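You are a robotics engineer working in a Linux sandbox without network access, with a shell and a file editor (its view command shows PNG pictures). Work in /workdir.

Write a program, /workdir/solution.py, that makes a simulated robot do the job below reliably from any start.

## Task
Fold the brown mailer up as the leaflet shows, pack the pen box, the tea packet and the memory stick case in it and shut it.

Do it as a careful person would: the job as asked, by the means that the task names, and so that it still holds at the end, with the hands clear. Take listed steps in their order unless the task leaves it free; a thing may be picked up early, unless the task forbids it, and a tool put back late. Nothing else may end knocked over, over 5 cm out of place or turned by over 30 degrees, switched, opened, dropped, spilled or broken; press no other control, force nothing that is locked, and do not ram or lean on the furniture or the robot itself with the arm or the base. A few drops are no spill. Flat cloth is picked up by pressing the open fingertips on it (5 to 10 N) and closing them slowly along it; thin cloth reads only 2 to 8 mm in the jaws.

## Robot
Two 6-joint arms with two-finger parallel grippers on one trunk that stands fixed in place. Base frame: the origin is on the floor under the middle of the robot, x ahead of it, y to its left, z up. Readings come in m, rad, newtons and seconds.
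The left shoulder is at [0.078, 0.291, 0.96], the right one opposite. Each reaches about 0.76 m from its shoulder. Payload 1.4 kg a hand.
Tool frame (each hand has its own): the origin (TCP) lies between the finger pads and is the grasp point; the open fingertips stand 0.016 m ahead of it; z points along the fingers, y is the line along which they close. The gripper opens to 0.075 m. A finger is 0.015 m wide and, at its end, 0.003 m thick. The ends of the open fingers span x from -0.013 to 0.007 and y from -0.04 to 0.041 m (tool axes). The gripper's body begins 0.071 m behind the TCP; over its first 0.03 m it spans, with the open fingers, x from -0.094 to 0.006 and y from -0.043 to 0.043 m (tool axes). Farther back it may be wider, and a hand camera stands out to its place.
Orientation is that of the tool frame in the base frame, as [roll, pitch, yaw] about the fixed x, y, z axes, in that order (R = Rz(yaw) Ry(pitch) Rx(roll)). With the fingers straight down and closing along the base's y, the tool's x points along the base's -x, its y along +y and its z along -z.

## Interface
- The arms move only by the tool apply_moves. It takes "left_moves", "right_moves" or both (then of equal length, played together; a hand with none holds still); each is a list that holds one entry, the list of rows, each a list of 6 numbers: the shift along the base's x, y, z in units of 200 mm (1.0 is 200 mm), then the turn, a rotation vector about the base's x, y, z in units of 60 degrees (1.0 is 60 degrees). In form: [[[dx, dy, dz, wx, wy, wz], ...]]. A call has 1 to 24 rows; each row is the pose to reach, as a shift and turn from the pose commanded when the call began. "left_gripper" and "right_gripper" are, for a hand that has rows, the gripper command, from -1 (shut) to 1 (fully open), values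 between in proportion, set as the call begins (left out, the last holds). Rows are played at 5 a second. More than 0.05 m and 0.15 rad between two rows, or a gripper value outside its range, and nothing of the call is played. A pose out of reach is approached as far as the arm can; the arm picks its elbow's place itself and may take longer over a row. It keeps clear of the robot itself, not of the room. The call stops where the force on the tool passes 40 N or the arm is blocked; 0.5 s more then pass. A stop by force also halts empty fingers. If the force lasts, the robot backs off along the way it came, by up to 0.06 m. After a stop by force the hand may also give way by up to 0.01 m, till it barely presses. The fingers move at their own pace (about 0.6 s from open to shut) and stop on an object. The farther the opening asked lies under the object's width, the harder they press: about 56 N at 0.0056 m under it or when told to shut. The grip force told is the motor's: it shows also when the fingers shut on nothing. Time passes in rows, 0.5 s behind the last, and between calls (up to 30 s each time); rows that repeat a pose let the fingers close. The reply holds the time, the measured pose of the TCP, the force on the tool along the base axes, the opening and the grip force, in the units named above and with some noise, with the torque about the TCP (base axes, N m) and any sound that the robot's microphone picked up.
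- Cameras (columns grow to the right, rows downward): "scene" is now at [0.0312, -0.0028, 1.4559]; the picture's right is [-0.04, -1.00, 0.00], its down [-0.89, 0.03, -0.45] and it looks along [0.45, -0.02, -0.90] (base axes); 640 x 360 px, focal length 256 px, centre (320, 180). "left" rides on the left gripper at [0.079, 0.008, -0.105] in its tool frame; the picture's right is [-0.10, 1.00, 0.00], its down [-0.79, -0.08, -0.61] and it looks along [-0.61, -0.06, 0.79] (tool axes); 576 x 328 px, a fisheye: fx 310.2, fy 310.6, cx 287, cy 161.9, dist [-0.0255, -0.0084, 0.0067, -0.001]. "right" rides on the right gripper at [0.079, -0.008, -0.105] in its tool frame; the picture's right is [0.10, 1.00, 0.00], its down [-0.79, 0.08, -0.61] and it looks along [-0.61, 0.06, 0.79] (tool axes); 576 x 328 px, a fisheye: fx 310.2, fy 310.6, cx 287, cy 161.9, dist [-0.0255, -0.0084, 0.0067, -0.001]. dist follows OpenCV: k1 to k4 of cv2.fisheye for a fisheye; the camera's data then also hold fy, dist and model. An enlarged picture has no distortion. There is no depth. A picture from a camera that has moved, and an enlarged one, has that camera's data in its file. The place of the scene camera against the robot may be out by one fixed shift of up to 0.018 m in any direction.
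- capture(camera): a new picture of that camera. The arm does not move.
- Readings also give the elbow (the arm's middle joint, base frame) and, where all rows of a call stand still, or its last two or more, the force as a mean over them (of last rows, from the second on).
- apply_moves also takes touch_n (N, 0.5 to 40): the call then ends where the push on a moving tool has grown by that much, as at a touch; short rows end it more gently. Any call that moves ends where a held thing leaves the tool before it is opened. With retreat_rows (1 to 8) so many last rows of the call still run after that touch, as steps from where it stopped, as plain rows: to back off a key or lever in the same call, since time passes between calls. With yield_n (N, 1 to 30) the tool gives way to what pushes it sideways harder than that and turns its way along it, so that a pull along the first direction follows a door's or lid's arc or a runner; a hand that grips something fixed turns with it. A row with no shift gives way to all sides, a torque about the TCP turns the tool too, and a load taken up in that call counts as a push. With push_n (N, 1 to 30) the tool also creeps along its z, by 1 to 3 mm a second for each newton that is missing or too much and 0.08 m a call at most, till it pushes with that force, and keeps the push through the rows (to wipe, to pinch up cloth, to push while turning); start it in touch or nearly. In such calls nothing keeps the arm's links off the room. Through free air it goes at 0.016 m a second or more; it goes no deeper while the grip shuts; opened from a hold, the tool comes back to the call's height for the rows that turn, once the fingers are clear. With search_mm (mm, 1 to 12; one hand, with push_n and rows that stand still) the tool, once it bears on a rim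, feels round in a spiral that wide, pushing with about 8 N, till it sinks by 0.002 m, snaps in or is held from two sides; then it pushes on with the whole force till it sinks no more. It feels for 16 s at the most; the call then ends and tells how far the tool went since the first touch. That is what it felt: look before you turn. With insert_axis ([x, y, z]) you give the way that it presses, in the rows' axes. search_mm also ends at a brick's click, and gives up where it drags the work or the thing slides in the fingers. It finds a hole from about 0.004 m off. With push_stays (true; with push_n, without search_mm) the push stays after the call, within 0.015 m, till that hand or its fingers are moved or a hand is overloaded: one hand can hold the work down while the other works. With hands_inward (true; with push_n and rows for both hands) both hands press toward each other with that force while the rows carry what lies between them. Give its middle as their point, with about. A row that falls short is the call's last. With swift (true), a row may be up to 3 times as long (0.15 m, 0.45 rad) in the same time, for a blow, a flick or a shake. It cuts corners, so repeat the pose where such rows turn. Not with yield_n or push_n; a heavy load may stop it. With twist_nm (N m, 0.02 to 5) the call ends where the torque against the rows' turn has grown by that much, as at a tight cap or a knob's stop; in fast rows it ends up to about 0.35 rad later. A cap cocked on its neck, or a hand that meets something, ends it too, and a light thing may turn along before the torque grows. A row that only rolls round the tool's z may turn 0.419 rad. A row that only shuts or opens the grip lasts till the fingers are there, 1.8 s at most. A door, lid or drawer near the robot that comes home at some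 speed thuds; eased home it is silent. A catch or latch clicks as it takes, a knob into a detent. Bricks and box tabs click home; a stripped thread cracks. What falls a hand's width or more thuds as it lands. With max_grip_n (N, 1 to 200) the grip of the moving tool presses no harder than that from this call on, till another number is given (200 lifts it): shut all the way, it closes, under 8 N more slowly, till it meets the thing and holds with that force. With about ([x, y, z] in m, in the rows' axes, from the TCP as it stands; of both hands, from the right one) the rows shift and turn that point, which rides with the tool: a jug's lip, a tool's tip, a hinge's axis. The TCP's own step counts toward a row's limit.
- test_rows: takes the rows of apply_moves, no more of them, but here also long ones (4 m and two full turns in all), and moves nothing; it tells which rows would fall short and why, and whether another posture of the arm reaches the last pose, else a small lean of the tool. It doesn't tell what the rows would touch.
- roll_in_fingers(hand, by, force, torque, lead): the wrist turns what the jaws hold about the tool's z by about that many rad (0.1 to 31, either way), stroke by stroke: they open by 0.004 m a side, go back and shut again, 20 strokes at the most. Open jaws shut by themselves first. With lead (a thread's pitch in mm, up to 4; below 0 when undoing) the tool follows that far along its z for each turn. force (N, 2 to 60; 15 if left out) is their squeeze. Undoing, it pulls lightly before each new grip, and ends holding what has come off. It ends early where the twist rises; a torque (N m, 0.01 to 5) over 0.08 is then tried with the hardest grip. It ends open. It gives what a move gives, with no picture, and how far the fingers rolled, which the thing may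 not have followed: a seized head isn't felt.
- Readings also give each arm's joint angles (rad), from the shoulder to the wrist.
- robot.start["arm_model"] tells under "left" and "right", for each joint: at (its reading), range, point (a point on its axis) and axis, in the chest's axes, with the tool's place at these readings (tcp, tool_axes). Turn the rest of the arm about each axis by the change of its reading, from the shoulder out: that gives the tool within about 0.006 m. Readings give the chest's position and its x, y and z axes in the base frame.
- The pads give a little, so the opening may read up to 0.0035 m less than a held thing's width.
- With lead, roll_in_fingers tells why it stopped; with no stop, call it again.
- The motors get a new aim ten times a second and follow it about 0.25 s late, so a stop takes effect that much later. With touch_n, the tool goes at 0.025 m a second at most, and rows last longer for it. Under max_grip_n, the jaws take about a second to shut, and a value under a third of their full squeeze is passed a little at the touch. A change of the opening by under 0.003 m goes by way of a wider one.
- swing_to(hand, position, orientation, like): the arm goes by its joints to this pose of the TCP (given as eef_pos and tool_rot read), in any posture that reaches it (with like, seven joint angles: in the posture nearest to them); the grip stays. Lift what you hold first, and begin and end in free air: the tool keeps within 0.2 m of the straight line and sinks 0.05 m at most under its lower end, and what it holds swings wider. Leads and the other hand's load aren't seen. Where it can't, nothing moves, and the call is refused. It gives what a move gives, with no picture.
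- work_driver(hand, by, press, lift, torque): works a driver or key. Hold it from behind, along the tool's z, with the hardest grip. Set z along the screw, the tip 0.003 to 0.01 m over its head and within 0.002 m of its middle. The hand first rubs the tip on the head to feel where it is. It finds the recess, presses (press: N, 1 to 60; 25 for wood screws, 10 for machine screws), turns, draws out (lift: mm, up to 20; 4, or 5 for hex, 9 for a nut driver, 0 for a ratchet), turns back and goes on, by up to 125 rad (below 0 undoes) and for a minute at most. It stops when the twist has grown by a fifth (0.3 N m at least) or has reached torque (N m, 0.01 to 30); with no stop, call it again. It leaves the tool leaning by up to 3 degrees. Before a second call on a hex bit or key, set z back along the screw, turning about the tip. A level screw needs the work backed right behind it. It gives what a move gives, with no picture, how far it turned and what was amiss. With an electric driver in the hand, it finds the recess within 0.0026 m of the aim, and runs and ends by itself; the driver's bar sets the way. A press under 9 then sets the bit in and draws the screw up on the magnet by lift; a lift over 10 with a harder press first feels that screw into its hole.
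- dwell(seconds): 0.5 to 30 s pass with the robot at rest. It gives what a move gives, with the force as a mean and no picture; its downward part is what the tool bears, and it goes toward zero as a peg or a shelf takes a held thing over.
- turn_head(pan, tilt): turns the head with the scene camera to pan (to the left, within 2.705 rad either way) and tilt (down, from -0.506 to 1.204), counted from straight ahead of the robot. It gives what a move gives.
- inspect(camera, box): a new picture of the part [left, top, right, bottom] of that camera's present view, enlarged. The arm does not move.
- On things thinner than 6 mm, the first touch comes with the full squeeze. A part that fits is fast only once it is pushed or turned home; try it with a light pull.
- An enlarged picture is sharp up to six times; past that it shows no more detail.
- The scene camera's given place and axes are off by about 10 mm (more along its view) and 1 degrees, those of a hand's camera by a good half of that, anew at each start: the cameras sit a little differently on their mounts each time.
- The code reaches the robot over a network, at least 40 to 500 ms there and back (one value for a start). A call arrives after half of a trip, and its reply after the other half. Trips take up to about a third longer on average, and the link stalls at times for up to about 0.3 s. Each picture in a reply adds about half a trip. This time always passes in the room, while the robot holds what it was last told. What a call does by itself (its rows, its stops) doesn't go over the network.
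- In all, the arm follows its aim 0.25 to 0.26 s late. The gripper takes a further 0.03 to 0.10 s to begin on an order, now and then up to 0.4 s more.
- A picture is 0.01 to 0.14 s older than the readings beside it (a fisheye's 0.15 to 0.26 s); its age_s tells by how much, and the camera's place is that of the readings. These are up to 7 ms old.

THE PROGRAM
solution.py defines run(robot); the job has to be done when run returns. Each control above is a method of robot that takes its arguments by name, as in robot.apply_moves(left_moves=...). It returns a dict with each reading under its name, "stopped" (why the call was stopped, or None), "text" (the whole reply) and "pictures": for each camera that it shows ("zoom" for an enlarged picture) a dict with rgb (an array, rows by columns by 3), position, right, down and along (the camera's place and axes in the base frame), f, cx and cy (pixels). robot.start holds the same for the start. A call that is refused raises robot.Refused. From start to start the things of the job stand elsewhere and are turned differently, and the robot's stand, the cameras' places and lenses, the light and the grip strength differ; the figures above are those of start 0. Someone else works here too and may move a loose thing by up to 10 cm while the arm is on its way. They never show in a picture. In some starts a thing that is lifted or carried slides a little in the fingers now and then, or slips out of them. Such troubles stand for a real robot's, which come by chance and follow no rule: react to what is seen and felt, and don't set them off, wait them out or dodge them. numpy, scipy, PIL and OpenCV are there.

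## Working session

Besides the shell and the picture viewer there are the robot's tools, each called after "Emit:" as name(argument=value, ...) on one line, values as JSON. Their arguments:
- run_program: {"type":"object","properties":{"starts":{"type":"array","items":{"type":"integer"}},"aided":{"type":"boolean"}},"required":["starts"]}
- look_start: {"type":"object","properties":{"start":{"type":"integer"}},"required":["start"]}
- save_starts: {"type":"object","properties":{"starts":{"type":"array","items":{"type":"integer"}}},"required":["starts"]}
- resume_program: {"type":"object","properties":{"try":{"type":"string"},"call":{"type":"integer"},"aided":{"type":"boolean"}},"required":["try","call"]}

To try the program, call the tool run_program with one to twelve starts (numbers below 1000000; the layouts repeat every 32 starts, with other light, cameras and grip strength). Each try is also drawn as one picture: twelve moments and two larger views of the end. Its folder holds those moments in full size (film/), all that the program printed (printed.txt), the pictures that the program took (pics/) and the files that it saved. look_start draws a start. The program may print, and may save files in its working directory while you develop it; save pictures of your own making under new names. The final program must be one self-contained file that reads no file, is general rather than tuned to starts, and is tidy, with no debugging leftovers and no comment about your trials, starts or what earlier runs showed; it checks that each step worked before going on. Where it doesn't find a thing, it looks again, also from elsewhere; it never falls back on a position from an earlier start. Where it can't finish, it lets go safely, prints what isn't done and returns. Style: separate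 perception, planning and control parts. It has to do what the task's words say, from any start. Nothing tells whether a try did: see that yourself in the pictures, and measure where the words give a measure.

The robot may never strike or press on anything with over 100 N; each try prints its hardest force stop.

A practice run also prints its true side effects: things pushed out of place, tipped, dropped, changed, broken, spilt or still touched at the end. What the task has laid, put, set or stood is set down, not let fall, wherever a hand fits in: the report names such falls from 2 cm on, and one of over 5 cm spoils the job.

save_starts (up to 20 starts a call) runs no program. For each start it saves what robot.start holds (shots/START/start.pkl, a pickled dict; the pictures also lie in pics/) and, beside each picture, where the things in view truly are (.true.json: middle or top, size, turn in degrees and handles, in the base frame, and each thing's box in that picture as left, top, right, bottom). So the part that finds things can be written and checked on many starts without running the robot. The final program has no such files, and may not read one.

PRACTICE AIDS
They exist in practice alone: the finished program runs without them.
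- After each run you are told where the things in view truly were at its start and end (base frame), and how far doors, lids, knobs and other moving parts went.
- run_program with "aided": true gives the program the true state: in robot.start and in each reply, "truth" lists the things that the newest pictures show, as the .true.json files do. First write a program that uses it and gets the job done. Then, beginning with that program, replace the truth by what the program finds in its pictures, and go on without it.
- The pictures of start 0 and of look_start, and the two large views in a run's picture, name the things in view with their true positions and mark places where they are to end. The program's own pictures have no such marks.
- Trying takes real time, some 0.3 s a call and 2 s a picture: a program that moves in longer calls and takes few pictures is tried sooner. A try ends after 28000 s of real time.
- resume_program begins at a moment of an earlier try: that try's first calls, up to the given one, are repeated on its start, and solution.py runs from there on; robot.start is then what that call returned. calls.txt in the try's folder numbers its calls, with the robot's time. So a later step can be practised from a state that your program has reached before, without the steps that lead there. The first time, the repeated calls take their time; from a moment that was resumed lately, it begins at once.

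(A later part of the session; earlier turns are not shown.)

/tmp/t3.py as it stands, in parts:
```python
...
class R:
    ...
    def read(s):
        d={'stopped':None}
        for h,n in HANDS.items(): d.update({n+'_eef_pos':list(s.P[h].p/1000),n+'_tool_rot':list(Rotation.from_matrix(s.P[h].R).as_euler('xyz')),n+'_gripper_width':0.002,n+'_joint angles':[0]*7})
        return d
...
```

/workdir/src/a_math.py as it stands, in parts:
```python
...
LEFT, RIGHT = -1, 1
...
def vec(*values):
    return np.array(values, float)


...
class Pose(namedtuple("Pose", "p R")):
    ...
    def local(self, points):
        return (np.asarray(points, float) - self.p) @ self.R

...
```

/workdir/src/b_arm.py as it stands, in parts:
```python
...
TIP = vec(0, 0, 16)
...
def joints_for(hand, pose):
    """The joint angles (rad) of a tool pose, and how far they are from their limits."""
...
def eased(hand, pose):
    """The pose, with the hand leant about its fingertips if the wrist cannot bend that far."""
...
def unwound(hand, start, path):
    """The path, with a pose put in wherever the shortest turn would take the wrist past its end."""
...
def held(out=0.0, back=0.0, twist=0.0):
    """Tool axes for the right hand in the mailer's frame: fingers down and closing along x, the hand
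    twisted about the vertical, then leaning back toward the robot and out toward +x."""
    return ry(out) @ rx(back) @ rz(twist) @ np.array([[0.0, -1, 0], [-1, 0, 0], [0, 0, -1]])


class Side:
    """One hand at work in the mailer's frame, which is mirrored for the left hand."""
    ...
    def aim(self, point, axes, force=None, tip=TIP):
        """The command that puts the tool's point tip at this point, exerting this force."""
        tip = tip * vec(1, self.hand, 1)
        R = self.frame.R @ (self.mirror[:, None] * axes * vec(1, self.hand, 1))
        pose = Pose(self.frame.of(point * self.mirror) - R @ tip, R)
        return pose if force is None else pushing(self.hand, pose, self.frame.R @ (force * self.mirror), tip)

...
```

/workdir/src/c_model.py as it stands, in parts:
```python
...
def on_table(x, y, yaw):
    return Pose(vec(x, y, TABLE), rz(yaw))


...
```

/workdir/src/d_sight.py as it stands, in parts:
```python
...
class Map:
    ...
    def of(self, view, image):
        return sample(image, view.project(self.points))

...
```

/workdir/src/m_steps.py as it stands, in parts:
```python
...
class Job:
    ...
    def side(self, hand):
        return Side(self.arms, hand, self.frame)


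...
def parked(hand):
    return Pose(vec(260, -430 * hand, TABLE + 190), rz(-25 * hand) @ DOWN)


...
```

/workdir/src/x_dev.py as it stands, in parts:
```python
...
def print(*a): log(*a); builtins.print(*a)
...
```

```bash
cd /workdir; sed -n '/== fold_left_side/,$p' runs/084_start25/moves.txt | cut -c1-230 | head -12; echo; sed -n '/== crease_right_side/,$p' runs/084_start11/moves.txt | cut -c1-230 | head -12; echo; sed -n '/== fold_left_side/,$p' runs/084_start26/moves.txt | cut -c1-230 | head -6; cat src/x_dev.py; ls runs/084_start25 runs/084_start25/pics | head -60
```

```text
== fold_left_side 248
249 pinch_front_wall:3 r[ 24 -28  85] F[ -5.    1.3 -13.1] w45.2 R16 Rbe=91 @423,104,-93
250 pinch_front_wall:3 r[ 24 -28  85] F[ -4.8   1.3 -13. ] w45.2 R15  @423,104,-93
251 pinch_front_wall:3 r[ 49 -53  39] F[-2.1  0.3 -2.6] w61.0 R3 Rbe=90 @424,96,-99
252 pinch_front_wall:3 r[ 48 -54  38] F[-1.3  0.3 -1.6] w0.1 R0  @424,96,-99
253 pinch_front_wall:3 r[ 48 -54  38] F[-1.4  0.3 -1.8] w60.2 R1 lid=-0 @437,99,-95
  HITCH 253 the jaws missed the card
254 withdraw:3 r[ 49 -52  38] F[-0.2 -0.2 -0.2] w60.2 R1 l[ 368 -155  173] F[-0.1 -0.  -0. ] w29.9 R1  @437,99,-95
255 withdraw:6 r[ 49 -53  37] F[-0.1 -0.1  0.1] w72.3 R1 l[ 367 -156  173] F[-0.1  0.1  0.4] w41.9 R1  @441,100,-94
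256 withdraw:7 r[ 77 -53  87] F[ 0.7 -0.3  1.1] w72.3 R2 l[ 366 -157  229] F[0.1 0.2 2.8] w41.9 R2  @441,100,-94
257 rest:6 r[491 -93 173] F[0.1 0.1 1. ] w72.3 R3 l[ 367 -154  175] F[-0.  -0.  -0.8] w41.9 R3  @441,100,-94
258 look q0.92 Low 0/0 e-4,3,-0.5  @441,100,-94

== crease_right_side 133
134 pinch_front_wall:3 l[ 30 -23  82] F[ -7.9   3.  -19.1] w45.1 R21 FW=93 Lfe=97 @413,1,-87
135 pinch_front_wall:3 l[ 30 -23  82] F[ -7.8   3.  -19. ] w45.3 R23  @413,1,-87
136 pinch_front_wall:3 l[ 48 -53  38] F[-1.5  0.2 -2.1] w61.0 R2 FW=90 Lfe=89 @415,-1,-87
137 pinch_front_wall:3 l[ 48 -53  37] F[-1.2  0.  -1.5] w0.0 R1  @415,-2,-87
138 pinch_front_wall:3 l[ 48 -53  36] F[-0.7 -0.1 -0.5] w61.0 R1  @415,-2,-87
  HITCH 138 the jaws missed the card
139 withdraw:3 r[ 464 -152  174] F[ 0.1 -0.  -0. ] w30.4 R1 l[ 50 -52  36] F[-0.6 -0.1 -0.7] w61.0 R2  @415,-2,-87
140 withdraw:6 r[ 464 -152  174] F[ 0. -0. -0.] w41.9 R1 l[ 50 -53  36] F[-0.5 -0.  -0.3] w72.8 R1  @415,-2,-87
141 withdraw:7 r[ 464 -153  232] F[0.  0.1 1.9] w41.9 R2 l[ 81 -57  84] F[ 0.4 -0.1  1.4] w72.8 R2  @415,-2,-87
142 rest:6 r[ 464 -152  176] F[ 0.1 -0.1 -1.4] w41.9 R1 l[395 -89 175] F[-0.2 -0.2 -0.4] w72.8 R1  @415,-2,-87
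143 look q0.90 Row 0/0 e-5,0,-0.3  @415,-2,-87

== fold_left_side 203
204 pinch_front_wall:3 r[ 49 -56  44] F[-1.1  0.7 -2. ] w45.5 R3  @391,49,-88
205 pinch_front_wall:3 r[ 47 -53  44] F[-0.3  0.2 -1. ] w2.4 R1 FW=88 @389,49,-89
206 pinch_front_wall:7 r[ 45 -56  42] F[  2.    0.  -10.9] w2.4 R12  @389,45,-89
207 look q0.94 e-4,2,-0.6  @389,45,-89
208 crease_strip:5 r[ 56 -54  79] F[0.2 0.2 1.5] w2.4 R2 l[264   1  21] F[-1.3  0.7 -1.8] w0.1 R1  @383,36,-89 T2

# ================================================================ development harness
import sys, pickle, base64, builtins, traceback
np.set_printoptions(precision=1, suppress=True, linewidth=170)
array=np.array
def log(*a,f='log.txt'):
    if OFFLINE: return builtins.print(*a) if f=='log.txt' else None
    for name in {f,'moves.txt'}:
        with open(name,'a') as o: builtins.print(*a,file=o)
class Spy:
    def __init__(s,robot,n):
        s.r=robot; s.n=n; s.start=robot.start; s.Refused=robot.Refused; s.truth={}; s.fresh=set(); s.note(robot.start)
    def note(s,r):
        new={t['name'].replace('brown mailer ','').replace('lid wing','wing').replace('tuck flap','tuck'):t for t in r.get('truth') or []}
        s.truth.update(new); s.fresh=set(new)
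    def __getattr__(s,name):
        def call(**k):
            r=getattr(s.r,name)(**k); s.n+=1; s.note(r)
            extra=[l for l in r['text'].split('\n') if 'out of reach' in l or l.startswith(('stopped','heard'))]
            if extra: log('  !!',s.n,where(),' | '.join(extra).replace(', approached as far as the arm can','')[:170])
            return r
        return call
def where():
    f=sys._getframe(1)
    while f and f.f_code.co_name in('move','call','jaws','where','_move','both','follow','bend','shut_on_card','pinch','look','_look','<lambda>'): f=f.f_back
    return f'{f.f_code.co_name}:{f.f_lineno-f.f_code.co_firstlineno}'
def short(k): return {'front wall':'FW','back wall':'BW'}.get(k) or (k[0].upper()+''.join(w[0] for w in k.split()[1:]) if ' ' in k else k)
SEEN={}
def true_frame(spy,name='brown mailer'):
    m=spy.truth.get(name)
    return m and on_table(m['centre'][0]*1000,m['centre'][1]*1000,m['yaw'])
def changes(spy):
    new={k:t['now'] for k,t in spy.truth.items() if 'now' in t and abs(t['now']-SEEN.get(k,0))>0.9}; SEEN.update(new)
    m=spy.truth.get('brown mailer')
    return ' '.join(f'{short(k)}={a:.0f}' for k,a in new.items())+(f" @{m['centre'][0]*1000:.0f},{m['centre'][1]*1000:.0f},{m['yaw']:.0f}"+(f" T{m['tilt']}" if m['tilt'] else '') if m else '')
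real_move=Arms.move
def _move(self,paths,*a,**k):
    try: real_move(self,paths,*a,**k)
    finally:
        if WATCH and where().split(':')[0] in WATCH: self.robot.capture(camera='scene')
        if JOB.frame: log(self.robot.n,where(),*[f"{HANDS[h][0]}{JOB.side(h).place().round().astype(int)} F{JOB.side(h).force()} w{self.opening(h):.1f} R{np.linalg.norm(self.reading[HANDS[h]+'_ft_force']):.0f}" for h in set(paths)|set(k.get('jaws') or ())],changes(self.robot),f='moves.txt')
Arms.move=_move
real_fit=MailerFinder.fit
def _fit(self,frame,folds,doubts,*a):
    out=real_fit(self,frame,folds,doubts,*a); spy=JOB.arms.robot; T=true_frame(spy)
    groups=doubts; doubts=[k for d in doubts for k in d]
    tf={k:spy.truth[k]['now'] for k in FLAT if k in spy.fresh and 'now' in spy.truth[k]}
    odd=out[2]<0.85 or any(abs(out[1][k]-tf.get(k,out[1][k]))>6 for k in doubts)
    log(spy.n,'look q%.2f'%out[2],*['%s %.0f/%s'%(short(k),out[1][k],'%.0f'%tf[k] if k in tf else '?') for k in doubts],'e%.0f,%.0f,%.1f'%(*(out[0].p-T.p)[:2],out[0].yaw-T.yaw) if T else '',changes(spy),f='log.txt' if odd or doubts else 'moves.txt')
    pickle.dump(dict(pic=PIC[0],mount=tuple(JOB.eyes.mount),cast=JOB.eyes.cast,poses={h:tuple(JOB.arms.pose(h)) for h in HANDS},frame=tuple(frame),folds=folds,doubts=groups,more=a,true=tf),open('look_%03d.pkl'%spy.n,'wb'))
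    return out
MailerFinder.fit=_fit
PIC=[None]; real_marked=Eyes.marked
def _marked(self,p): PIC[0]=p; return real_marked(self,p)
Eyes.marked=_marked
real_things=Eyes.things
def _things(self,names,low,high):
    out=real_things(self,names,low,high); spy=self.robot; bad=False; txt=[]
    for k in names:
        T=true_frame(spy,k)
        if k not in out: txt.append(k[0]+' none'); bad=True
        elif T: e=(out[k].p-T.p)[:2]; y=wrap(out[k].yaw-T.yaw,180); txt.append('%s@%.0f,%.0f e%.0f,%.0f,%.0f'%(k[0],*T.p[:2],*e,y)); bad|=np.linalg.norm(e)>14 or abs(y)>7
    log(spy.n,'things',*txt,f='log.txt' if bad else 'moves.txt')
    pickle.dump(dict(pic=PIC[0],mount=tuple(self.mount),cast=self.cast,light=self.card_light,poses={h:tuple(JOB.arms.pose(h)) for h in HANDS},args=(names,low,high)),open('things_%03d.pkl'%spy.n,'wb'))
    return out
Eyes.things=_things
real_off=Eyes.off_middle
def _off(self,name,pose):
    o=real_off(self,name,pose); spy=self.robot; log(spy.n,'offmid %.0f/%s'%(o,'%.0f'%true_frame(spy).local(true_frame(spy,name).p)[0] if name in spy.fresh else '?')); return o
Eyes.off_middle=_off
real_match=match_fingertips
def match_fingertips(job,aims):
    real_match(job,aims); T=true_frame(job.arms.robot)
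    log('matched',(job.frame.p-T.p)[:2] if T else '',job.arms.offset[RIGHT][:2])
def _hitch(self,*a): Exception.__init__(self,*a); log('  HITCH',JOB.arms.robot.n,str(a[0])[:110])
Hitch.__init__=_hitch
def print(*a): log(*a); builtins.print(*a)
def logged(stage):
    def go(job):
        log(f'== {stage.__name__} {job.arms.robot.n}',f='moves.txt'); stage(job)
        if OFFLINE: return
        spy=job.arms.robot; keep=lambda o,*no: {k:v for k,v in o.__dict__.items() if k not in no}
        flat=lambda d: eval(repr(d),dict(globals(),Pose=lambda p,R:('Pose',p,R)))
        with np.printoptions(precision=12,threshold=100000):
            st=dict(n=spy.n,truth=spy.truth,job=repr(keep(job,'arms','eyes','table')),eyes=repr(keep(job.eyes,'arms','robot','whole')),arms=repr(keep(job.arms,'robot','reading')),
                whole={**job.eyes.whole,'rgb':None},table=(job.table.front,job.table.right,np.packbits(job.table.clutter)),reading={k:v for k,v in job.arms.reading.items() if k not in('pictures','text','truth')})
        pickle.dump(st,open('state_%03d.pkl'%spy.n,'wb')); log(f'== {stage.__name__} done {spy.n} t{job.arms.reading["clock"]:.0f}',changes(spy))
    go.__name__=stage.__name__
    return go
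real_run=run; real_Job=Job
def run(robot):
    global JOB,Job,STAGES
    state=pickle.loads(base64.b64decode(STATE)) if STATE else None
    spy=Spy(robot,state['n'] if state else 0); JOB=job=real_Job(spy); Job=lambda robot: job
    if state:
        spy.truth={**state['truth'],**spy.truth}; changes(spy)
        job.__dict__.update(eval(state['job'])); job.eyes.__dict__.update(eval(state['eyes'])); job.arms.__dict__.update(eval(state['arms'])); job.arms.reading=state['reading']
        job.eyes.whole={**state['whole'],'rgb':np.zeros((360,640,3),np.uint8)}
        area=Map((120,-620),(760,420)); job.table=Table(*state['table'][:2],area,np.unpackbits(state['table'][2])[:area.shape[0]*area.shape[1]].reshape(area.shape))
    names=[s.__name__ for s in STAGES]; todo=[]
    for t in TODO:
        if '..' in t: a,b=t.split('..'); todo+=STAGES[names.index(a) if a else 0:names.index(b)+1 if b else None]
        else: todo.append(eval('lambda job: '+t) if '(' in t else eval(t))
    STAGES=[logged(s) for s in todo]
    try: real_run(spy)
    except Exception: log(*[l[:150] for l in traceback.format_exc().split('\n')[5:] if l.startswith(('  File','<run','R','T','V','K','N','I','A','F','H','c','U','Z'))][-5:])
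    if spy.truth: log('END',' '.join(f"{short(k)}={t['now']:.0f}" for k,t in spy.truth.items() if 'now' in t),*[f"{k[0]}{true_frame(spy).local(vec(*spy.truth[k]['centre'])*1000).round().astype(int)}" for k in THINGS if k in spy.truth])
runs/084_start25:
calls.txt
film
film.png
log.txt
look_010.pkl
look_051.pkl
look_057.pkl
look_063.pkl
look_070.pkl
look_076.pkl
look_093.pkl
look_110.pkl
look_127.pkl
look_141.pkl
look_156.pkl
look_160.pkl
look_170.pkl
look_174.pkl
look_184.pkl
look_188.pkl
look_200.pkl
look_224.pkl
look_225.pkl
look_248.pkl
look_258.pkl
look_268.pkl
look_278.pkl
moves.txt
pics
printed.txt
solution.py
state_011.pkl
state_050.pkl
state_076.pkl
state_127.pkl
state_156.pkl
state_184.pkl
state_200.pkl
state_248.pkl
things_011.pkl
things_013.pkl
things_022.pkl
things_024.pkl
things_039.pkl
things_041.pkl
things_050.pkl

runs/084_start25/pics:
000_left.json
000_left.png
000_right.json
000_right.png
000_scene.json
000_scene.png
003_scene.json
003_scene.png
004_zoom.json
004_zoom.png
008_zoom.json
```

```bash
cd /workdir; grep -n -A1 -E '^ *(249|250)\b' runs/084_start25/calls.txt | cut -c1-700; sed -n '/^244/,/^249/p' runs/084_start25/moves.txt | cut -c1-200; grep -B2 -A2 '249' runs/084_start25/log.txt | cut -c1-250; echo; sed -n '/^126/,/^134/p' runs/084_start11/moves.txt | cut -c1-200; grep '!!' runs/084_start11/log.txt | cut -c1-220; grep '!!' runs/084_start25/log.txt | cut -c1-220
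```

```text
249:249 526.6 s apply_moves
250:250 527.7 s apply_moves
251-251 529.7 s apply_moves
244 let_go:3 l[96 31 49] F[-0.  -0.2 -0.9] w2.0 R1  @392,50,-93
245 let_go:4 l[95 31 49] F[-0.   0.5 -1.6] w29.9 R1 BW=83 @392,49,-93
246 let_go:5 l[ 96 -18  84] F[ 0.4 -0.7  0.9] w29.9 R3  @392,49,-93
247 rest:6 l[ 370 -151  173] F[-0.   0.2  0.5] w29.9 R3  @392,49,-93
248 look q0.99 Row 89/? BW 82/? e-5,5,-1.1  @392,49,-93
== fold_right_side done 248 t521  @392,49,-93
== fold_left_side 248
249 pinch_front_wall:3 r[ 24 -28  85] F[ -5.    1.3 -13.1] w45.2 R16 Rbe=91 @423,104,-93

126 fold_front_ear:12 l[ 56 -60  43] F[ 0.7 -5.8 -1.2] w0.3 R8 Lfe=172 @380,45,-84
127 fold_front_ear:13 l[105 -25  88] F[0.4 0.2 1.9] w0.3 R2 Lfe=89 @382,45,-85
128 rest:6 l[ 389 -112  173] F[0.2 0.  1. ] w0.3 R1  @382,44,-85
129 let_go:3 r[ 48 -57  41] F[ 0.1 -0.1 -0.7] w2.0 R2  @383,44,-86
130 let_go:4 r[ 48 -57  40] F[ 0.1 -0.1 -0.5] w30.4 R1  @383,44,-86
131 let_go:5 r[ 83 -60  86] F[ 0.8 -0.5  1.6] w30.4 R2  @383,44,-86
132 rest:6 r[ 468 -135  174] F[ 0.2 -0.2 -0.2] w30.4 R3  @383,44,-86
133 look q0.99 Lfe 87/89 e-4,0,0.2  @383,44,-86
== fold_front_ears done 133 t294  @383,44,-86
== crease_right_side 133
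134 pinch_front_wall:3 l[ 30 -23  82] F[ -7.9   3.  -19.1] w45.1 R21 FW=93 Lfe=97 @413,1,-87
  !! 237 roll:35 heard: click, click
```

```bash
cd /workdir; for s in 14 23 24 26 27 28 20 30; do echo "-- $s"; sed -n '/== crease_right_side/,/== fold_left_side/p' runs/084_start$s/moves.txt | grep -E 'look.*Row|roll:11|roll:13|roll:20' | head -4 | cut -c1-140; done; cat src/c_model.py
```

```text
-- 14
160 look q0.98 Row 48/46 e-4,1,-0.5  @381,46,-92
186 roll:11 r[245   2  69] F[-0.7  1.1 -2.6] w75.0 R2  @386,47,-94
187 roll:13 r[110   0 115] F[-1.5  0.3 -1.5] w74.9 R5 Row=90 Rwt=18 Riw=12 Rw=1 @386,47,-94
188 roll:20 r[84 -1 74] F[-1.3  0.5 -2.7] w75.0 R3 Rwt=74 @386,47,-94
-- 23
153 look q0.97 Row 49/46 e-4,2,-0.5  @389,49,-87
179 roll:11 r[245   2  68] F[-0.1  0.1 -0.6] w75.2 R2  @389,49,-87
180 roll:13 r[112  -1 113] F[-1.3 -0.2 -0.6] w75.1 R3 Row=90 Rwt=20 Riw=12 Rw=1 @389,49,-87
181 roll:20 r[85 -2 75] F[-1.7  0.8 -3.3] w75.2 R3 Rwt=76 @389,50,-87
-- 24
173 look q0.98 Row 47/46 e-2,-3,0.9  @394,53,-89
199 roll:11 r[245  -1  68] F[-0.5  1.3 -2.3] w75.2 R2  @397,53,-89
200 roll:13 r[112   1 113] F[-1.2 -0.5 -0.1] w75.1 R4 Riw=13 Row=90 Rwt=15 Rw=1 @397,54,-89
201 roll:20 r[81  2 76] F[-0.5 -0.4 -1.8] w75.2 R2 Rwt=59 @397,54,-89
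-- 26
155 look q0.99 Row 47/45 e-4,1,-0.3  @390,46,-89
181 roll:11 r[246   2  68] F[-0.6  0.7 -1.6] w74.9 R1  @389,47,-88
182 roll:13 r[113  -1 113] F[-1.6  0.1 -0.9] w74.3 R3 Riw=13 Rwt=17 Row=90 Rw=1 @389,47,-88
183 roll:20 r[83 -2 75] F[-1.2  0.5 -2.7] w74.5 R2 Rwt=65 Rbe=93 @389,47,-88
-- 27
188 look q0.98 Row 46/45 e-3,-0,0.0  @395,50,-88
214 roll:11 r[247   1  70] F[-1.3  2.1 -3.9] w74.9 R1  @395,51,-86
215 roll:13 r[112   1 114] F[-1.5 -0.2 -0.6] w74.8 R3 Row=90 Rwt=15 Riw=13 Rw=1 @395,51,-86
216 roll:20 r[81  1 79] F[-1.3  0.6 -3.6] w74.9 R3 Rwt=56 Rbe=91 @395,51,-86
-- 28
156 look q0.99 Row 50/46 e-4,3,-0.5  @387,45,-89
182 roll:11 r[246   1  67] F[-0.5  0.6 -1.4] w74.5 R1  @389,50,-88
183 roll:13 r[111  -3 113] F[-1.6  0.6 -1.4] w74.4 R4 Row=91 Rwt=21 Riw=11 Rw=1 @389,51,-88
184 roll:20 r[84 -3 74] F[-1.1  0.6 -2.5] w74.5 R3 Rwt=81 @389,51,-88
-- 20
174 look q0.98 Row 47/45 e-4,2,-0.6  @386,50,-88 T1
200 roll:11 r[248   2  66] F[-0.6 -0.3  0.2] w74.7 R2 Rwt=-0 Riw=-0 @387,54,-87
201 roll:13 r[106  -3 114] F[-0.3  0.3 -0.6] w74.7 R3 BW=86 Rw=1 @387,54,-87
202 roll:20 r[85 -5 70] F[-0.7  0.3 -1.3] w74.7 R1 Row=34 @387,54,-87
-- 30
164 look q0.98 Row 47/46 e-3,2,-0.3  @394,51,-85
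190 roll:11 r[258  15  76] F[-3.2  0.5 -3.8] w74.8 R6  @394,54,-82
191 roll:13 r[105  -3 113] F[ 0.   0.  -0.1] w75.3 R2 Rw=1 @394,54,-82
192 roll:20 r[84 -7 69] F[-0.6  0.3 -1. ] w75.3 R1 Row=36 @394,54,-82


# ---------------------------------------------------------------- the mailer and what goes in it

TABLE = 740.0
CARD = 3.0
Panel = namedtuple("Panel", "parent hinge outward outline")


def cut_blank():
    """The panels of the flat blank, each after the one that it hangs on."""
    def even(*half):
        return [*half, *((-x, y) for x, y in half[::-1])]

    def strip(near, far):
        return [(near[0], -near[1]), (far[0], -far[1]), far, near]

    ear = [(92.5, 57), (142, 57), (142, 106.5), (117, 121.5), (92.5, 122.5)]
    panels = {
        "base": Panel(None, (0, 0), (0, 1), even((95.7, -54), (95.7, 54))),
        "front wall": Panel("base", (0, -54), (0, -1), even((92.7, -124.6), (92.7, -54))),
        "back wall": Panel("base", (0, 54), (0, 1), even((92.7, 54), (92.7, 124.8))),
        "lid": Panel("back wall", (0, 124.8), (0, 1), even((84.6, 124.8), (84.6, 228.3))),
        "tuck": Panel("lid", (0, 228.3), (0, 1), even((79.2, 228.3), (79.2, 272), (73, 286.5), (58, 292.5)))}
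    for hand, name in HANDS.items():
        for part, parent, outline in (
                ("front ear", "front wall", [(x, -y) for x, y in ear]),
                ("back ear", "back wall", ear),
                ("outer wall", "base", strip((95.7, 55.4), (167, 55.4))),
                ("wall top", name + " outer wall", strip((167, 51.3), (173.6, 51.3))),
                ("inner wall", name + " wall top", strip((173.6, 51.3), (242, 48.4))),
                ("wing", "lid", [(84.6, 127.5), (115, 137.5), (130, 151.5), (145.5, 171.2), (145.5, 200.3), (84.6, 222)])):
            panels[f"{name} {part}"] = Panel(parent, (hand * outline[0][0], 0), (hand, 0),
                                             [(hand * x, y) for x, y in outline])
    return panels


PANELS = cut_blank()
FLAT = {name: 0.0 for name, panel in PANELS.items() if panel.parent}


def panel_poses(frame, folds):
    """Where each panel's part of the flat blank has gone, with the creases folded by these angles."""
    poses = {"base": frame.shifted(CARD / 2 * UP)}
    for name, panel in list(PANELS.items())[1:]:
        hinge = vec(*panel.hinge, 0)
        R = turn(vec(panel.outward[1], -panel.outward[0], 0) * folds[name])
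        poses[name] = poses[panel.parent] @ Pose(hinge - R @ hinge, R)
    return poses


def faces(poses):
    return [poses[name].of([(x, y, 0) for x, y in panel.outline]) for name, panel in PANELS.items()]


def corners(frame, folds):
    return np.vstack(faces(panel_poses(frame, folds)))


def on_table(x, y, yaw):
    return Pose(vec(x, y, TABLE), rz(yaw))


Thing = namedtuple("Thing", "length width height")
THINGS = {"pen box": Thing(148, 42, 16), "tea packet": Thing(90, 52, 16), "memory stick case": Thing(75, 40, 16)}


def footprint(pose, length, width, height=0):
    return pose.of([(x * length / 2, y * width / 2, height) for x, y in ((-1, -1), (1, -1), (1, 1), (-1, 1))])
```

```bash
cd /workdir; cat > /tmp/t5.py <<'E'
import sys; sys.path.insert(0,'/workdir')
src=''.join(open(f'/workdir/src/{n}.py').read() for n in 'a_math b_arm c_model d_sight e_plan m_steps'.split())
exec(src)
np.set_printoptions(precision=2,suppress=True,linewidth=170)
for hand,x,y,yaw in ((RIGHT,387,54,-94),(RIGHT,387,51,-88),(LEFT,379,44,-86),(LEFT,379,44,-92)):
    fr=on_table(x,y,yaw); side=Side(None,hand,fr)
    axes=held(out=35,twist=90); spot=vec(48,-54,42)
    path=[side.aim(spot-75*axes[:,2],axes),side.aim(spot,axes)]
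    path=[eased(hand,p) for p in path]
    p2=unwound(hand,parked(hand),path)
    print(hand,yaw,len(p2))
    for p in [parked(hand)]+p2: print('  ',fr.local(p.of(TIP))*vec(hand,1,1),joints_for(hand,p))
E
python3 /tmp/t5.py; python3 - <<'E'
from PIL import Image
import glob
print(sorted(glob.glob('/workdir/runs/084_start25/film/*')))
E
sed -n '245,252p' runs/084_start25/calls.txt;  sed -n '130,137p' runs/084_start11/calls.txt
```

```text
1 -94 2
   [491.68 -92.93 174.  ] (array([-0.55,  0.06,  1.96,  1.12,  1.57, -0.12]), np.float64(0.41763349884101286))
   [ 91.02 -54.   103.44] (array([ 0.65,  0.24,  2.12,  0.35,  2.02, -0.75]), np.float64(0.9343042893512084))
   [ 48. -54.  42.] (array([ 0.74,  0.47,  2.09,  0.11,  1.98, -0.66]), np.float64(0.9668045403535799))
1 -88 2
   [ 476.27 -143.71  174.  ] (array([-0.55,  0.06,  1.96,  1.12,  1.57, -0.12]), np.float64(0.41763349884101286))
   [ 91.02 -54.   103.44] (array([ 0.6 ,  0.28,  2.06,  0.45,  2.08, -0.91]), np.float64(0.9977503305117432))
   [ 48. -54.  42.] (array([ 0.7 ,  0.49,  2.05,  0.19,  2.04, -0.81]), np.float64(1.004268352993141))
-1 -86 2
   [393.36 -91.78 174.  ] (array([-0.55,  0.06,  1.96,  1.12,  1.57, -0.12]), np.float64(0.41763349884101286))
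   [ 91.02 -54.   103.44] (array([ 0.38,  0.07,  2.3 ,  0.47,  1.03, -1.04]), np.float64(0.7503643123666))
   [ 48. -54.  42.] (array([ 0.51,  0.3 ,  2.34,  0.13,  1.07, -0.9 ]), np.float64(0.7109897752238172))
-1 -92 2
   [ 381.61 -132.4   174.  ] (array([-0.55,  0.06,  1.96,  1.12,  1.57, -0.12]), np.float64(0.41763349884101286))
   [ 91.02 -54.   103.44] (array([ 0.34,  0.14,  2.22,  0.58,  0.99, -1.21]), np.float64(0.833949169384558))
   [ 48. -54.  42.] (array([ 0.47,  0.33,  2.28,  0.24,  1.02, -1.05]), np.float64(0.7711990639330772))
['/workdir/runs/084_start25/film/00_0s.png', '/workdir/runs/084_start25/film/01_25s.png', '/workdir/runs/084_start25/film/02_51s.png', '/workdir/runs/084_start25/film/03_85s.png', '/workdir/runs/084_start25/film/04_110s.png', '/workdir/runs/084_start25/film/05_139s.png', '/workdir/runs/084_start25/film/06_178s.png', '/workdir/runs/084_start25/film/07_223s.png', '/workdir/runs/084_start25/film/08_283s.png', '/workdir/runs/084_start25/film/09_393s.png', '/workdir/runs/084_start25/film/10_491s.png', '/workdir/runs/084_start25/film/11_587s.png']
245 517.9 s apply_moves
246 519.0 s apply_moves
247 521.2 s apply_moves
248 521.2 s inspect
249 526.6 s apply_moves
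250 527.7 s apply_moves
251 529.7 s apply_moves
252 531.3 s apply_moves
130 288.6 s apply_moves
131 289.8 s apply_moves
132 293.7 s apply_moves
133 293.8 s inspect
134 298.9 s apply_moves
135 300.0 s apply_moves
136 302.0 s apply_moves
137 303.5 s apply_moves
```

```bash
cd /workdir; sed -n '/^258/,$p' runs/084_start25/moves.txt | cut -c1-170 | grep -v withdraw | head -18; echo; sed -n '/^143/,$p' runs/084_start11/moves.txt | cut -c1-170 | grep -v withdraw| head -18; cat src/e_plan.py; cat src/o_things.py
```

```text
258 look q0.92 Low 0/0 e-4,3,-0.5  @441,100,-94
259 pinch_front_wall:3 r[ 29 -35  86] F[ -4.4   1.6 -11.1] w45.3 R13 Rbe=91 @466,148,-94
260 pinch_front_wall:3 r[ 29 -35  86] F[ -4.4   1.6 -11.1] w45.3 R12 Rfe=90 @466,148,-94
261 pinch_front_wall:3 r[ 44 -53  39] F[-0.5  0.1 -0.6] w60.9 R3 Rbe=89 @471,150,-99
262 pinch_front_wall:3 r[ 43 -52  37] F[ 0.1 -0.2  0.3] w0.0 R1  @471,151,-99
263 pinch_front_wall:3 r[ 42 -53  37] F[ 0.8 -0.2  0.8] w61.4 R1 Rfe=89 @488,154,-94
  HITCH 263 the jaws missed the card
267 rest:6 r[ 545 -133  172] F[ 0.1 -0.3  1.4] w73.2 R2 l[ 311 -202  176] F[ 0.2 -0.  -1.7] w54.3 R0  @492,156,-93
268 look q0.92 Low 0/-0 e-4,2,-0.1  @492,156,-93
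269 pinch_front_wall:3 r[ 37 -36  87] F[-4.1  1.2 -9.2] w45.3 R10 Rbe=91 @512,198,-91
270 pinch_front_wall:3 r[ 37 -36  87] F[-4.1  1.3 -9.2] w45.3 R9  @512,198,-91
271 pinch_front_wall:3 r[ 49 -54  39] F[-1.2  0.3 -1.3] w61.5 R4 Rbe=90 @517,205,-91
272 pinch_front_wall:3 r[ 47 -51  40] F[-0.8  0.  -1. ] w0.0 R1  @516,207,-92
273 pinch_front_wall:3 r[ 46 -53  39] F[-0.4  0.1 -0.6] w60.3 R1  @530,211,-88
  HITCH 273 the jaws missed the card
277 rest:6 r[ 599 -196  171] F[ 0.1 -0.3  2. ] w72.7 R3 l[ 259 -244  176] F[ 0.   0.2 -1.3] w66.0 R1  @533,211,-86
278 look q0.88 Low 1/0 e-4,2,-1.0  @533,211,-86
Stopped: folding the left outer wall: the jaws missed the card. Not done: fold left side, pack, bend tuck, bend wings, shut

143 look q0.90 Row 0/0 e-5,0,-0.3  @415,-2,-87
144 pinch_front_wall:3 l[ 35 -33  80] F[ -6.7   2.8 -15.8] w44.4 R18 FW=93 Lfe=96 @439,-42,-86
145 pinch_front_wall:3 l[ 35 -33  80] F[ -6.7   2.8 -15.8] w44.5 R17  @439,-42,-86
146 pinch_front_wall:3 l[ 48 -55  37] F[-0.7  0.1 -0.9] w61.5 R2 FW=90 Lfe=90 @443,-45,-86
147 pinch_front_wall:3 l[ 47 -55  36] F[-0.3 -0.1 -0.2] w0.0 R0 FW=89 @442,-45,-86
148 pinch_front_wall:3 l[ 47 -55  35] F[-0.1 -0.   0.4] w60.6 R1 FW=90 @443,-46,-86
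  HITCH 148 the jaws missed the card
152 rest:6 r[ 421 -169  176] F[ 0.1 -0.  -1.2] w54.1 R3 l[ 436 -130  174] F[ 0.4 -0.1 -0.1] w72.7 R4  @443,-46,-86
153 look q0.90 Row 1/0 e-5,1,-0.5  @443,-46,-86
154 pinch_front_wall:3 l[ 39 -39  81] F[ -6.8   3.  -14.4] w44.0 R15 FW=93 Lfe=92 @464,-80,-83
155 pinch_front_wall:3 l[ 39 -39  81] F[ -6.8   3.  -14.4] w44.1 R15  @464,-80,-83
156 pinch_front_wall:3 l[ 48 -54  39] F[-1.4  0.5 -2. ] w61.3 R3 FW=90 Lfe=94 @468,-83,-83
157 pinch_front_wall:3 l[ 47 -54  38] F[-1.   0.3 -1.3] w0.0 R1 FW=87 Lfe=90 @465,-85,-82
158 pinch_front_wall:3 l[ 46 -54  38] F[-0.8  0.3 -1.2] w61.2 R1 FW=89 Lfe=91 @466,-86,-82
  HITCH 158 the jaws missed the card
162 rest:6 r[ 374 -200  175] F[ 0.1 -0.1 -0.6] w66.0 R1 l[ 484 -146  175] F[ 0.2 -0.4 -0.5] w73.1 R1  @466,-86,-82
163 look q0.90 Row 1/0 e-6,1,-0.7  @466,-86,-82
Stopped: folding the right outer wall: the jaws missed the card. Not done: crease right side, fold right side, fold left side, pack, bend tuck, bend wings, shut


# ---------------------------------------------------------------- planning

HOVER = 45
Grip = namedtuple("Grip", "hold put opening")


def choose_stand(table):
    """Where the mailer is folded: within both hands' reach, well on the table and short of what stands at its back."""
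    return on_table(max(np.clip(392, table.front + 108, table.front + 195), 372), 40, -90)


def touch_spots(frame):
    """Poses in which the right fingertips touch the flat blank in full view of the camera, the handiest first."""
    def rated(point, out, back):
        axes = rz(-90) @ held(out, back)
        pose = Pose(point - axes @ TIP, axes)
        margin = min(joints_for(RIGHT, pose.shifted(height * UP))[1] for height in (0, 100))
        return min(margin, 0.15) - np.linalg.norm((point[:2] - (390, 0)) * (2, 1)) / 2000 - back / 400, pose

    points = frame.of([(x, y, CARD) for x, y in ((48, 15), (48, -60), (130, 0), (205, 10), (205, -15), (40, 90), (-10, -40))])
    spots = [max((rated(point, *lean) for lean in product((30, 40), (0, 14, 28))), key=itemgetter(0)) for point in points]
    return [pose for _, pose in sorted(spots, key=itemgetter(0), reverse=True)]


def work_room(table, frame, stand):
    """The part of the table that the blank and the fingers need, on its way to the stand and there."""
    polygons = [face for part in np.linspace(0, 1, 7) for face in faces(panel_poses(frame.toward(stand, part), FLAT))]
    polygons += [footprint(stand @ Pose(vec(*centre, 0), np.eye(3)), *size)
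                 for centre, size in (((255, 0), (50, 70)), ((150, 90), (50, 70)))]
    return cv2.dilate(table.area.paint(polygons), np.ones((7, 7)))


def lies_on(area, mask, name, pose):
    """Whether a thing reaches more than a little way into a part of the table."""
    return (area.paint([footprint(pose, THINGS[name].length - 14, THINGS[name].width - 14)]) * mask).any()


def finger_room(pose, along, others):
    """How wide the jaws can be at this place on a thing without touching the others."""
    near = [pose.local(np.linspace(first, last, 30))
            for other, place in others.items() for outline in [footprint(place, *THINGS[other][:2])]
            for first, last in zip(outline, np.roll(outline, 1, 0))]
    sides = [abs(y) for x, y, _ in np.vstack(near + [vec(0, 100, 0)]) if abs(x - along) < 22]
    return 2 * (min(sides) - 6)


def brushes(tool, points):
    """Whether any of the points is within a finger's breadth of the hand or its camera."""
    x, y, z = tool.local(points).T
    return ((-230 < z) & (z < 20) & (np.abs(y) < 58) & (x > np.interp(z, [-71, 16], [-106, -25])) & (x < np.where(z < -62, 120, 20))).any()


def choose_grip(name, pose, others, goal, lift, card):
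    """The best way for the right hand to take a thing and set it down at the goal, clear of the card's points, or None.
    The hand leans only toward its camera, where its fingers are slim."""
    thing, best = THINGS[name], (-np.inf, None)

    def margin(tool, height):
        return min(joints_for(RIGHT, tool.shifted(h * UP))[1] for h in (0, height))

    for flip, along in product((0, 180), (0, thing.length / 7)):
        place = pose @ Pose(np.zeros(3), rz(flip))
        opening = np.clip(finger_room(place, -along, others), thing.width + 6, min(thing.width + 30, 75))
        for lean, cant, turned in product((0, 10, 20, 30, 38), (0, 7, -7, 14, -14), (0, 180)):
            tip, R = vec(-along, 0, 2 + 7 * sin(lean) + thing.width / 2 * sin(abs(cant))), ry(-lean) @ DOWN
            hold = place @ Pose(tip - rx(cant) @ R @ TIP, rx(cant) @ R)
            put = goal @ Pose(np.zeros(3), rz(turned)) @ Pose(tip - R @ TIP, R)
            least = min(margin(hold, HOVER), margin(put, lift), 0.3)
            joints = np.array([joints_for(RIGHT, tool)[0] for tool in (hold, put)])
            awkward = np.ptp(joints[:, 5]) / 30 + max(joints[:, 2].max() - 2.35, 0)
            score = least + min(opening - thing.width, 20) / 100 - lean / 300 - abs(cant) / 80 - along / 300 - awkward
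            if least > 0.02 and score > best[0]:
                score -= any(brushes(hold.shifted(height * UP), card) for height in (0, HOVER, 90))
                best = max(best, (score, Grip(hold, put, opening)), key=itemgetter(0))
    return best[1]


def free_spots(table, room, name, pose, others):
    """Places for a thing outside the work room, clear of the table's edges and of all else; the nearest come first."""
    thing, area = THINGS[name], table.area
    own = area.paint([footprint(pose, thing.length + 40, thing.width + 40)])
    taken = np.float32((table.clutter > own) | area.paint([footprint(place, *THINGS[other][:2]) for other, place in others.items()]))
    barred = np.float32((area.points[..., 0] < table.front + 5) | (area.points[..., 1] < table.right + 5))
    taken *= 1 - np.float32((area.points[..., 0] < table.front + 15) | (area.points[..., 1] < table.right + 15))
    spots, patch = [], Map((-99, -99), (100, 100))
    for yaw in range(0, 180, 15):
        def hits(mask, length, width):
            shape = np.float32(patch.paint([footprint(on_table(0, 0, yaw), length, width)]))
            return cv2.filter2D(mask, -1, shape) > 0.5

        free = ~(hits(barred, *thing[:2]) | hits(np.float32(room), thing.length + 14, thing.width + 14) | hits(taken, thing.length + 14, thing.width + 14) | hits(taken, 50, thing.width + 44))
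        spots += [on_table(x, y, yaw) for x, y, _ in area.points[::3, ::3][free[::3, ::3]] if y < -60 and x < 600]
    return sorted(spots, key=lambda spot: np.linalg.norm(spot.p - pose.p) + abs(wrap(spot.yaw - pose.yaw, 180)) + 3 * max(285 - spot.p[0], 0))


# ---------------------------------------------------------------- control: moving the blank and the things

def reaching(hand, point):
    """Tool axes, in the base frame, with which a hand reaches a point on the table most easily."""
    away = point[:2] - vec(60, -300 * hand)
    lean = np.interp(np.linalg.norm(away), [380, 630], [0, 42])
    return rz(math.degrees(math.atan2(away[1], away[0]))) @ ry(-lean) @ DOWN


def slide(job, goal, press=7):
    """Drags the flat blank to the goal under two fingertips."""
    spots = {LEFT: vec(-150, 0, 3), RIGHT: vec(195, 0, 3)}

    def aim(hand, frame, lift=0, force=None):
        point = frame.of(spots[hand]) + lift * UP
        R = reaching(hand, point)
        pose = Pose(point - R @ TIP, R)
        return pose if force is None else pushing(hand, pose, force)

    start = job.frame
    job.arms.move({hand: [aim(hand, start, 100), aim(hand, start, 15)] for hand in HANDS}, jaws={LEFT: 0, RIGHT: 0})
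    job.arms.move({hand: aim(hand, start, 0, -press * UP) for hand in HANDS}, step=8)
    paths = {}
    for hand in HANDS:
        way = goal.of(spots[hand]) - start.of(spots[hand])
        force = press * (0.5 * way / max(np.linalg.norm(way), 4) - UP)
        paths[hand] = [aim(hand, start.toward(goal, part), 0, force) for part in np.linspace(0, 1, 5)]
    job.arms.move(paths, step=15)
    job.arms.move({hand: [aim(hand, goal, 0, -press * UP), aim(hand, goal, 60)] for hand in HANDS}, step=15)
    job.frame = goal
    rest(job, *HANDS)


def match_fingertips(job, aims):
    """Touches the blank lightly and, from where the fingertips are seen, brings camera and hands to agree."""
    arms = job.arms
    arms.move({hand: [aim.shifted(100 * UP), aim.shifted(20 * UP)] for hand, aim in aims.items()}, jaws=dict.fromkeys(aims, 0))
    arms.move({hand: pushing(hand, aim.shifted(-3 * UP), -3 * UP) for hand, aim in aims.items()}, step=6, wait=2)
    view = job.eyes.view([aim.of(TIP) for aim in aims.values()], 36)
    tools = {hand: arms.pose(hand) for hand in aims}
    tips = {hand: find_fingertip(view, tool, job.frame) for hand, tool in tools.items()}
    arms.move({hand: aim.shifted(30 * UP) for hand, aim in aims.items()}, step=12)
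    rest(job, *aims)
    before = job.frame
    look(job)
    if any(tip is None for tip in tips.values()) or np.linalg.norm(job.frame.p - before.p) > 15:
        raise Hitch("the fingertips were not seen on the blank")
    errors = {hand: (tips[hand] - tool.of(CORNER)) * (1, 1, 0) for hand, tool in tools.items()}
    common = np.mean([error - SAG * (1, hand, 1) for hand, error in errors.items()], 0)
    job.eyes.shift(-common)
    job.frame = job.frame.shifted(-common)
    for hand, error in errors.items():
        arms.correct(hand, np.clip(error - common, -6, 6) * (len(errors) - 1))


def near_corner(table):
    return vec(table.front, table.right) + 10


def find_things(job):
    """Looks for the things that are not yet packed, if need be with the right arm elsewhere."""
    names = [name for name in THINGS if name not in job.packed]
    job.things = {}
    if not names:
        return
    for aside in (None, vec(-60, -70, 60), vec(150, -170, 90), vec(0, 330, 120)):
        if aside is not None:
            job.arms.move({RIGHT: parked(RIGHT).shifted(aside)})
        missing = [name for name in names if name not in job.things]
        job.things.update(job.eyes.things(missing, near_corner(job.table), (730, 130)))
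        if len(job.things) == len(names):
            return
    raise Failed("not found: " + ", ".join(name for name in names if name not in job.things))


def others_than(job, name):
    return {other: pose for other, pose in job.things.items() if other != name}


def standing_card(job):
    """Points on the edges of the mailer's upright parts."""
    poses = panel_poses(job.frame, job.folds)
    points = np.vstack([poses[name].of(rim[:, 0]) for name, rim in RIMS.items()])
    return points[points[:, 2] > TABLE + 15]


def straddle(job, hold, name):
    """Lowers the open fingers round a thing. Where one lands on top of it, they lift and shift to that side."""
    arms, across = job.arms, unit(hold.R[:, 1] * (1, 1, 0))
    way = None
    for shift in (0, 8, -8, 16, -16):
        trial = hold.shifted(shift * (way or 0) * across)
        arms.move({RIGHT: [trial.shifted(22 * UP), trial, pushing(RIGHT, trial, -1 * UP)]}, step=9, wait=1)
        if arms.pose(RIGHT).p[2] - hold.p[2] < 7:
            return trial
        way = way or np.sign(arms.force(RIGHT) @ across)
        arms.move({RIGHT: trial.shifted(22 * UP)}, step=12)
    raise Hitch(f"a finger keeps coming down on top of the {name}")


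def take(job, name, goal, lift):
    """Takes a thing up from the table, after a last look at it from close above. Returns the grip."""
    arms, thing = job.arms, THINGS[name]
    for _ in range(3):
        pose = job.things[name]
        grip = choose_grip(name, pose, others_than(job, name), goal, lift, standing_card(job))
        if not grip:
            raise Hitch(f"the {name} is out of reach")
        arms.move({RIGHT: [grip.hold.shifted(90 * UP), grip.hold.shifted(HOVER * UP)]}, jaws={RIGHT: grip.opening})
        seen = job.eyes.things([name], np.maximum(pose.p[:2] - 120, near_corner(job.table)), pose.p[:2] + 120).get(name)
        if not seen or (np.linalg.norm(seen.p - pose.p) < 10 and abs(wrap(seen.yaw - pose.yaw, 180)) < 10):
            break
        job.things[name] = seen
    grip = grip._replace(hold=straddle(job, grip.hold, name))
    arms.move({RIGHT: grip.hold}, jaws={RIGHT: 0}, wait=2, max_grip_n=35)
    if abs(arms.opening(RIGHT) - thing.width) > 7:
        raise Hitch(f"the jaws missed the {name}")
    arms.carrying = True
    arms.move({RIGHT: grip.hold.shifted(HOVER * UP)}, step=15)
    return grip


def set_down(job, name, grip):
    arms = job.arms
    arms.move({RIGHT: [grip.put.shifted(12 * UP), pushing(RIGHT, grip.put, -2.5 * UP)]}, step=10, wait=1)
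    if abs(arms.opening(RIGHT) - THINGS[name].width) > 7:
        raise Hitch(f"the {name} slipped out")
    lower(arms)
    arms.move({RIGHT: arms.pose(RIGHT)}, jaws={RIGHT: arms.opening(RIGHT) + 6}, wait=2, max_grip_n=200)


def put_aside(job, name, room):
    """Moves a thing out of the work room."""
    pose, others = job.things[name], others_than(job, name)
    spots = (spot for spot in free_spots(job.table, room, name, pose, others)[:200:8]
             if choose_grip(name, pose, others, spot, HOVER, standing_card(job)))
    spot = next(spots, None)
    if not spot:
        raise Failed(f"there is no room to put the {name} aside")
    grip = take(job, name, spot, HOVER)
    job.arms.move({RIGHT: grip.put.shifted(HOVER * UP)}, step=25)
    set_down(job, name, grip)
    job.aside[name] = spot
    job.arms.move({RIGHT: grip.put.shifted(30 * UP)}, step=12)
    rest(job, RIGHT)


def put_in(job, name):
    """Lays a thing in the middle of the tray, on those that are already there."""
    floor = CARD + sum(THINGS[packed].height for packed in job.packed)
    lift = 105 - floor
    grip = take(job, name, job.frame.shifted(floor * UP), lift)
    here = job.arms.command[RIGHT]
    x, y, _ = job.frame.local(here.p)
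    turning = 290 if y > -20 else 235
    way_in = [grip.put.shifted(job.frame.R @ vec(x, -15, height)) for x, height in ((turning, HOVER - floor), (215, lift), (0, lift))]
    job.arms.move({RIGHT: [here.shifted(job.frame.R @ vec(max(turning - x, 0), 0, 0))] + way_in}, step=28)
    if THINGS[name].length > 120:
        off = job.eyes.off_middle(name, job.frame.shifted(job.frame.R @ vec(0, -15, floor + lift)))
        grip = grip._replace(put=grip.put.shifted(job.frame.R @ vec(-off, 0, 0)))
    job.arms.move({RIGHT: grip.put.shifted((lift - 15) * UP)}, step=15)
    set_down(job, name, grip)
    job.packed.append(name)
    job.arms.move({RIGHT: [grip.put.shifted(25 * UP), grip.put.shifted((lift - 15) * UP)]}, step=14)
    job.arms.move({RIGHT: way_in[2:0:-1]})
    rest(job, RIGHT)
```

```bash
cd /workdir; grep -E 'matched' runs/084_start19/log.txt; sed -n '/== fold_right_side/,$p' runs/084_start19/moves.txt | cut -c1-150 | head -16; echo;  grep -E 'matched' runs/084_start29/log.txt; sed -n '/== fold_right_side/,$p' runs/084_start29/moves.txt | cut -c1-150 | sed -n '4,34p'; grep -h matched runs/084_start{11,25,20,30}/log.txt
```

```text
matched [-11.9   7.3] [0. 0.]
matched [-9.   7.7] [ 4.7 -4.1]
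== fold_right_side 155
156 pin:3 r[33 -4 25] F[-0.8  0.8 -2.4] w0.0 R3  @397,49,-84
157 pin:4 r[36 -8  6] F[-2.   2.  -5.8] w0.0 R5  @397,49,-84
158 pin:5 r[ 37 -10   4] F[  0.1  -0.  -14.4] w0.0 R18  @397,49,-84
159 hold_back_wall_up:6 l[95 95 23] F[-0.6 -0.  -1.2] w29.6 R4  @397,49,-84
160 hold_back_wall_up:6 l[96 95 22] F[-0.7 -0.2 -0.8] w2.3 R2 Lbe=87 @397,49,-84
161 hold_back_wall_up:12 l[106  53  31] F[-1.1 -2.2  4.3] w2.1 R4 Row=44 BW=46 Low=1 Lbe=84 @387,53,-78 T7
162 hold_back_wall_up:15 l[108  67  22] F[-2.1  1.4  0.7] w2.1 R5 BW=18 Low=0 Lbe=88 @388,53,-78
163 let_go:3 l[109  67  23] F[-0.2  0.  -0.2] w2.1 R4  @388,53,-78
164 let_go:4 l[108  67  22] F[-0.2  0.1 -0.2] w30.2 R1 BW=16 @388,53,-78
165 let_go:5 l[108  57  54] F[-0.  -0.7  0.9] w30.2 R4  @388,53,-78
166 hold_back_wall_up:6 l[94 87 35] F[-0.2 -0.  -0.1] w30.2 R3 Lbe=77 @388,53,-78
167 hold_back_wall_up:6 l[94 87 34] F[-0.1 -0.1  0.3] w0.1 R0  @388,53,-78
168 hold_back_wall_up:6 l[94 87 34] F[-0.2  0.   0. ] w29.9 R2  @388,53,-78
169 hold_back_wall_up:6 l[89 91 36] F[ 0.2 -0.3 -2.1] w46.2 R4 BW=12 Lbe=68 @388,53,-78
170 hold_back_wall_up:6 l[91 89 32] F[ 0.2 -0.1 -1. ] w0.1 R0 Lbe=74 @388,53,-78

matched [-7.7 -1.9] [0. 0.]
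matched [-3.9 -1.3] [ 0.6 -5.4]
146 pin:5 r[38 -7  2] F[ -0.1   0.1 -14.7] w0.1 R17  @396,54,-91
147 hold_back_wall_up:6 l[94 97 27] F[-0.7  0.2 -2.6] w30.2 R1  @396,54,-91
148 hold_back_wall_up:6 l[93 96 27] F[-0.3  0.2 -2.3] w2.0 R2  @396,54,-91
149 hold_back_wall_up:12 l[91 66 57] F[-1.   3.5 -4.3] w2.0 R8 BW=44 Lbe=91 @396,54,-91
150 hold_back_wall_up:15 l[92 95 36] F[ 0.1 -2.1  1.2] w2.0 R3 BW=8 @396,54,-91
151 let_go:3 l[93 96 36] F[-0.2 -0.2  0.1] w2.0 R3  @396,54,-91
152 let_go:4 l[92 95 36] F[-0.1 -0.2  0.1] w30.2 R1 BW=10 @396,54,-91
153 let_go:5 l[92 81 65] F[ 0.4 -1.1  1.7] w30.2 R2  @396,54,-91
154 hold_back_wall_up:6 l[93 90 36] F[-0.1 -0.3 -0.3] w30.2 R3  @396,54,-91
155 hold_back_wall_up:6 l[93 89 36] F[-0.2 -0.3 -0.3] w2.1 R1 Lbe=90 @396,54,-91
156 hold_back_wall_up:12 l[91 42 54] F[-0.8  4.8 -4.9] w2.1 R9 BW=73 Lbe=91 @399,53,-93
157 hold_back_wall_up:15 l[90 86 45] F[ 0.2 -0.8 -0.6] w2.1 R4 BW=25 Lbe=90 @399,53,-93
158 let_go:3 l[90 87 46] F[-0.  -0.1 -0.1] w2.1 R0  @399,53,-93
159 let_go:4 l[90 86 45] F[ 0.  -0.1  0.2] w30.3 R2  @399,53,-93
160 let_go:5 l[93 78 78] F[ 0.  -0.2  0.7] w30.3 R4  @399,53,-93
161 hold_back_wall_up:6 l[94 82 44] F[-0.3 -0.1 -0.5] w30.3 R1  @399,53,-93
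162 hold_back_wall_up:6 l[92 81 45] F[ 0.  -0.  -0.6] w2.1 R1 Lbe=88 @400,53,-93
163 hold_back_wall_up:12 l[90 37 49] F[ 0.2  1.5 -1.3] w2.1 R3 BW=76 Lbe=90 @400,53,-93
164 hold_back_wall_up:18 l[92 33 44] F[  3.   -2.3 -11. ] w2.2 R13  @400,53,-93
165 unpin:3 r[38 -6 38] F[ 0.4 -0.5  1.4] w0.1 R2  @400,53,-93
166 rest:6 r[ 476 -133  175] F[ 0.8 -0.3 -0.8] w0.1 R1  @400,53,-93
167 look q0.94 BW 76/77 e-5,-2,1.2  @400,53,-93
168 tip_back_wall:1 l[92 26 42] F[  1.    6.5 -20.6] w2.2 R24 FW=90 Lfe=95 BW=80 Lbe=92 @401,54,-93
169 look q0.98 BW 80/80 e-5,-2,0.6  @401,54,-93
170 tip_back_wall:1 l[91 24 42] F[  1.    6.8 -20.8] w2.2 R24  @401,54,-93
171 look q0.98 BW 80/80 e-5,-2,0.6  @401,54,-93
172 tip_back_wall:1 l[91 24 42] F[  1.    6.8 -20.8] w2.2 R24  @401,54,-93
173 look q0.98 BW 80/80 e-5,-2,0.6  @401,54,-93
174 tip_back_wall:1 l[91 24 42] F[  1.    6.7 -20.7] w2.2 R24  @401,54,-93
175 look q0.98 BW 80/80 e-5,-2,0.6  @401,54,-93
176 tip_back_wall:1 l[91 24 42] F[  1.    6.8 -20.8] w2.2 R22  @401,54,-93
matched [-6.5  9.8] [0. 0.]
matched [-3.3  0.5] [-0.4 -6. ]
matched [-2.6  3.1] [0. 0.]
matched [-4.3  4.3] [ 0.7 -6. ]
matched [-6.2  1.9] [0. 0.]
matched [-4.5  3.1] [-0.5 -6. ]
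matched [-3.1 -0.5] [0. 0.]
matched [-2.6  2.6] [ 0.6 -5.2]
```

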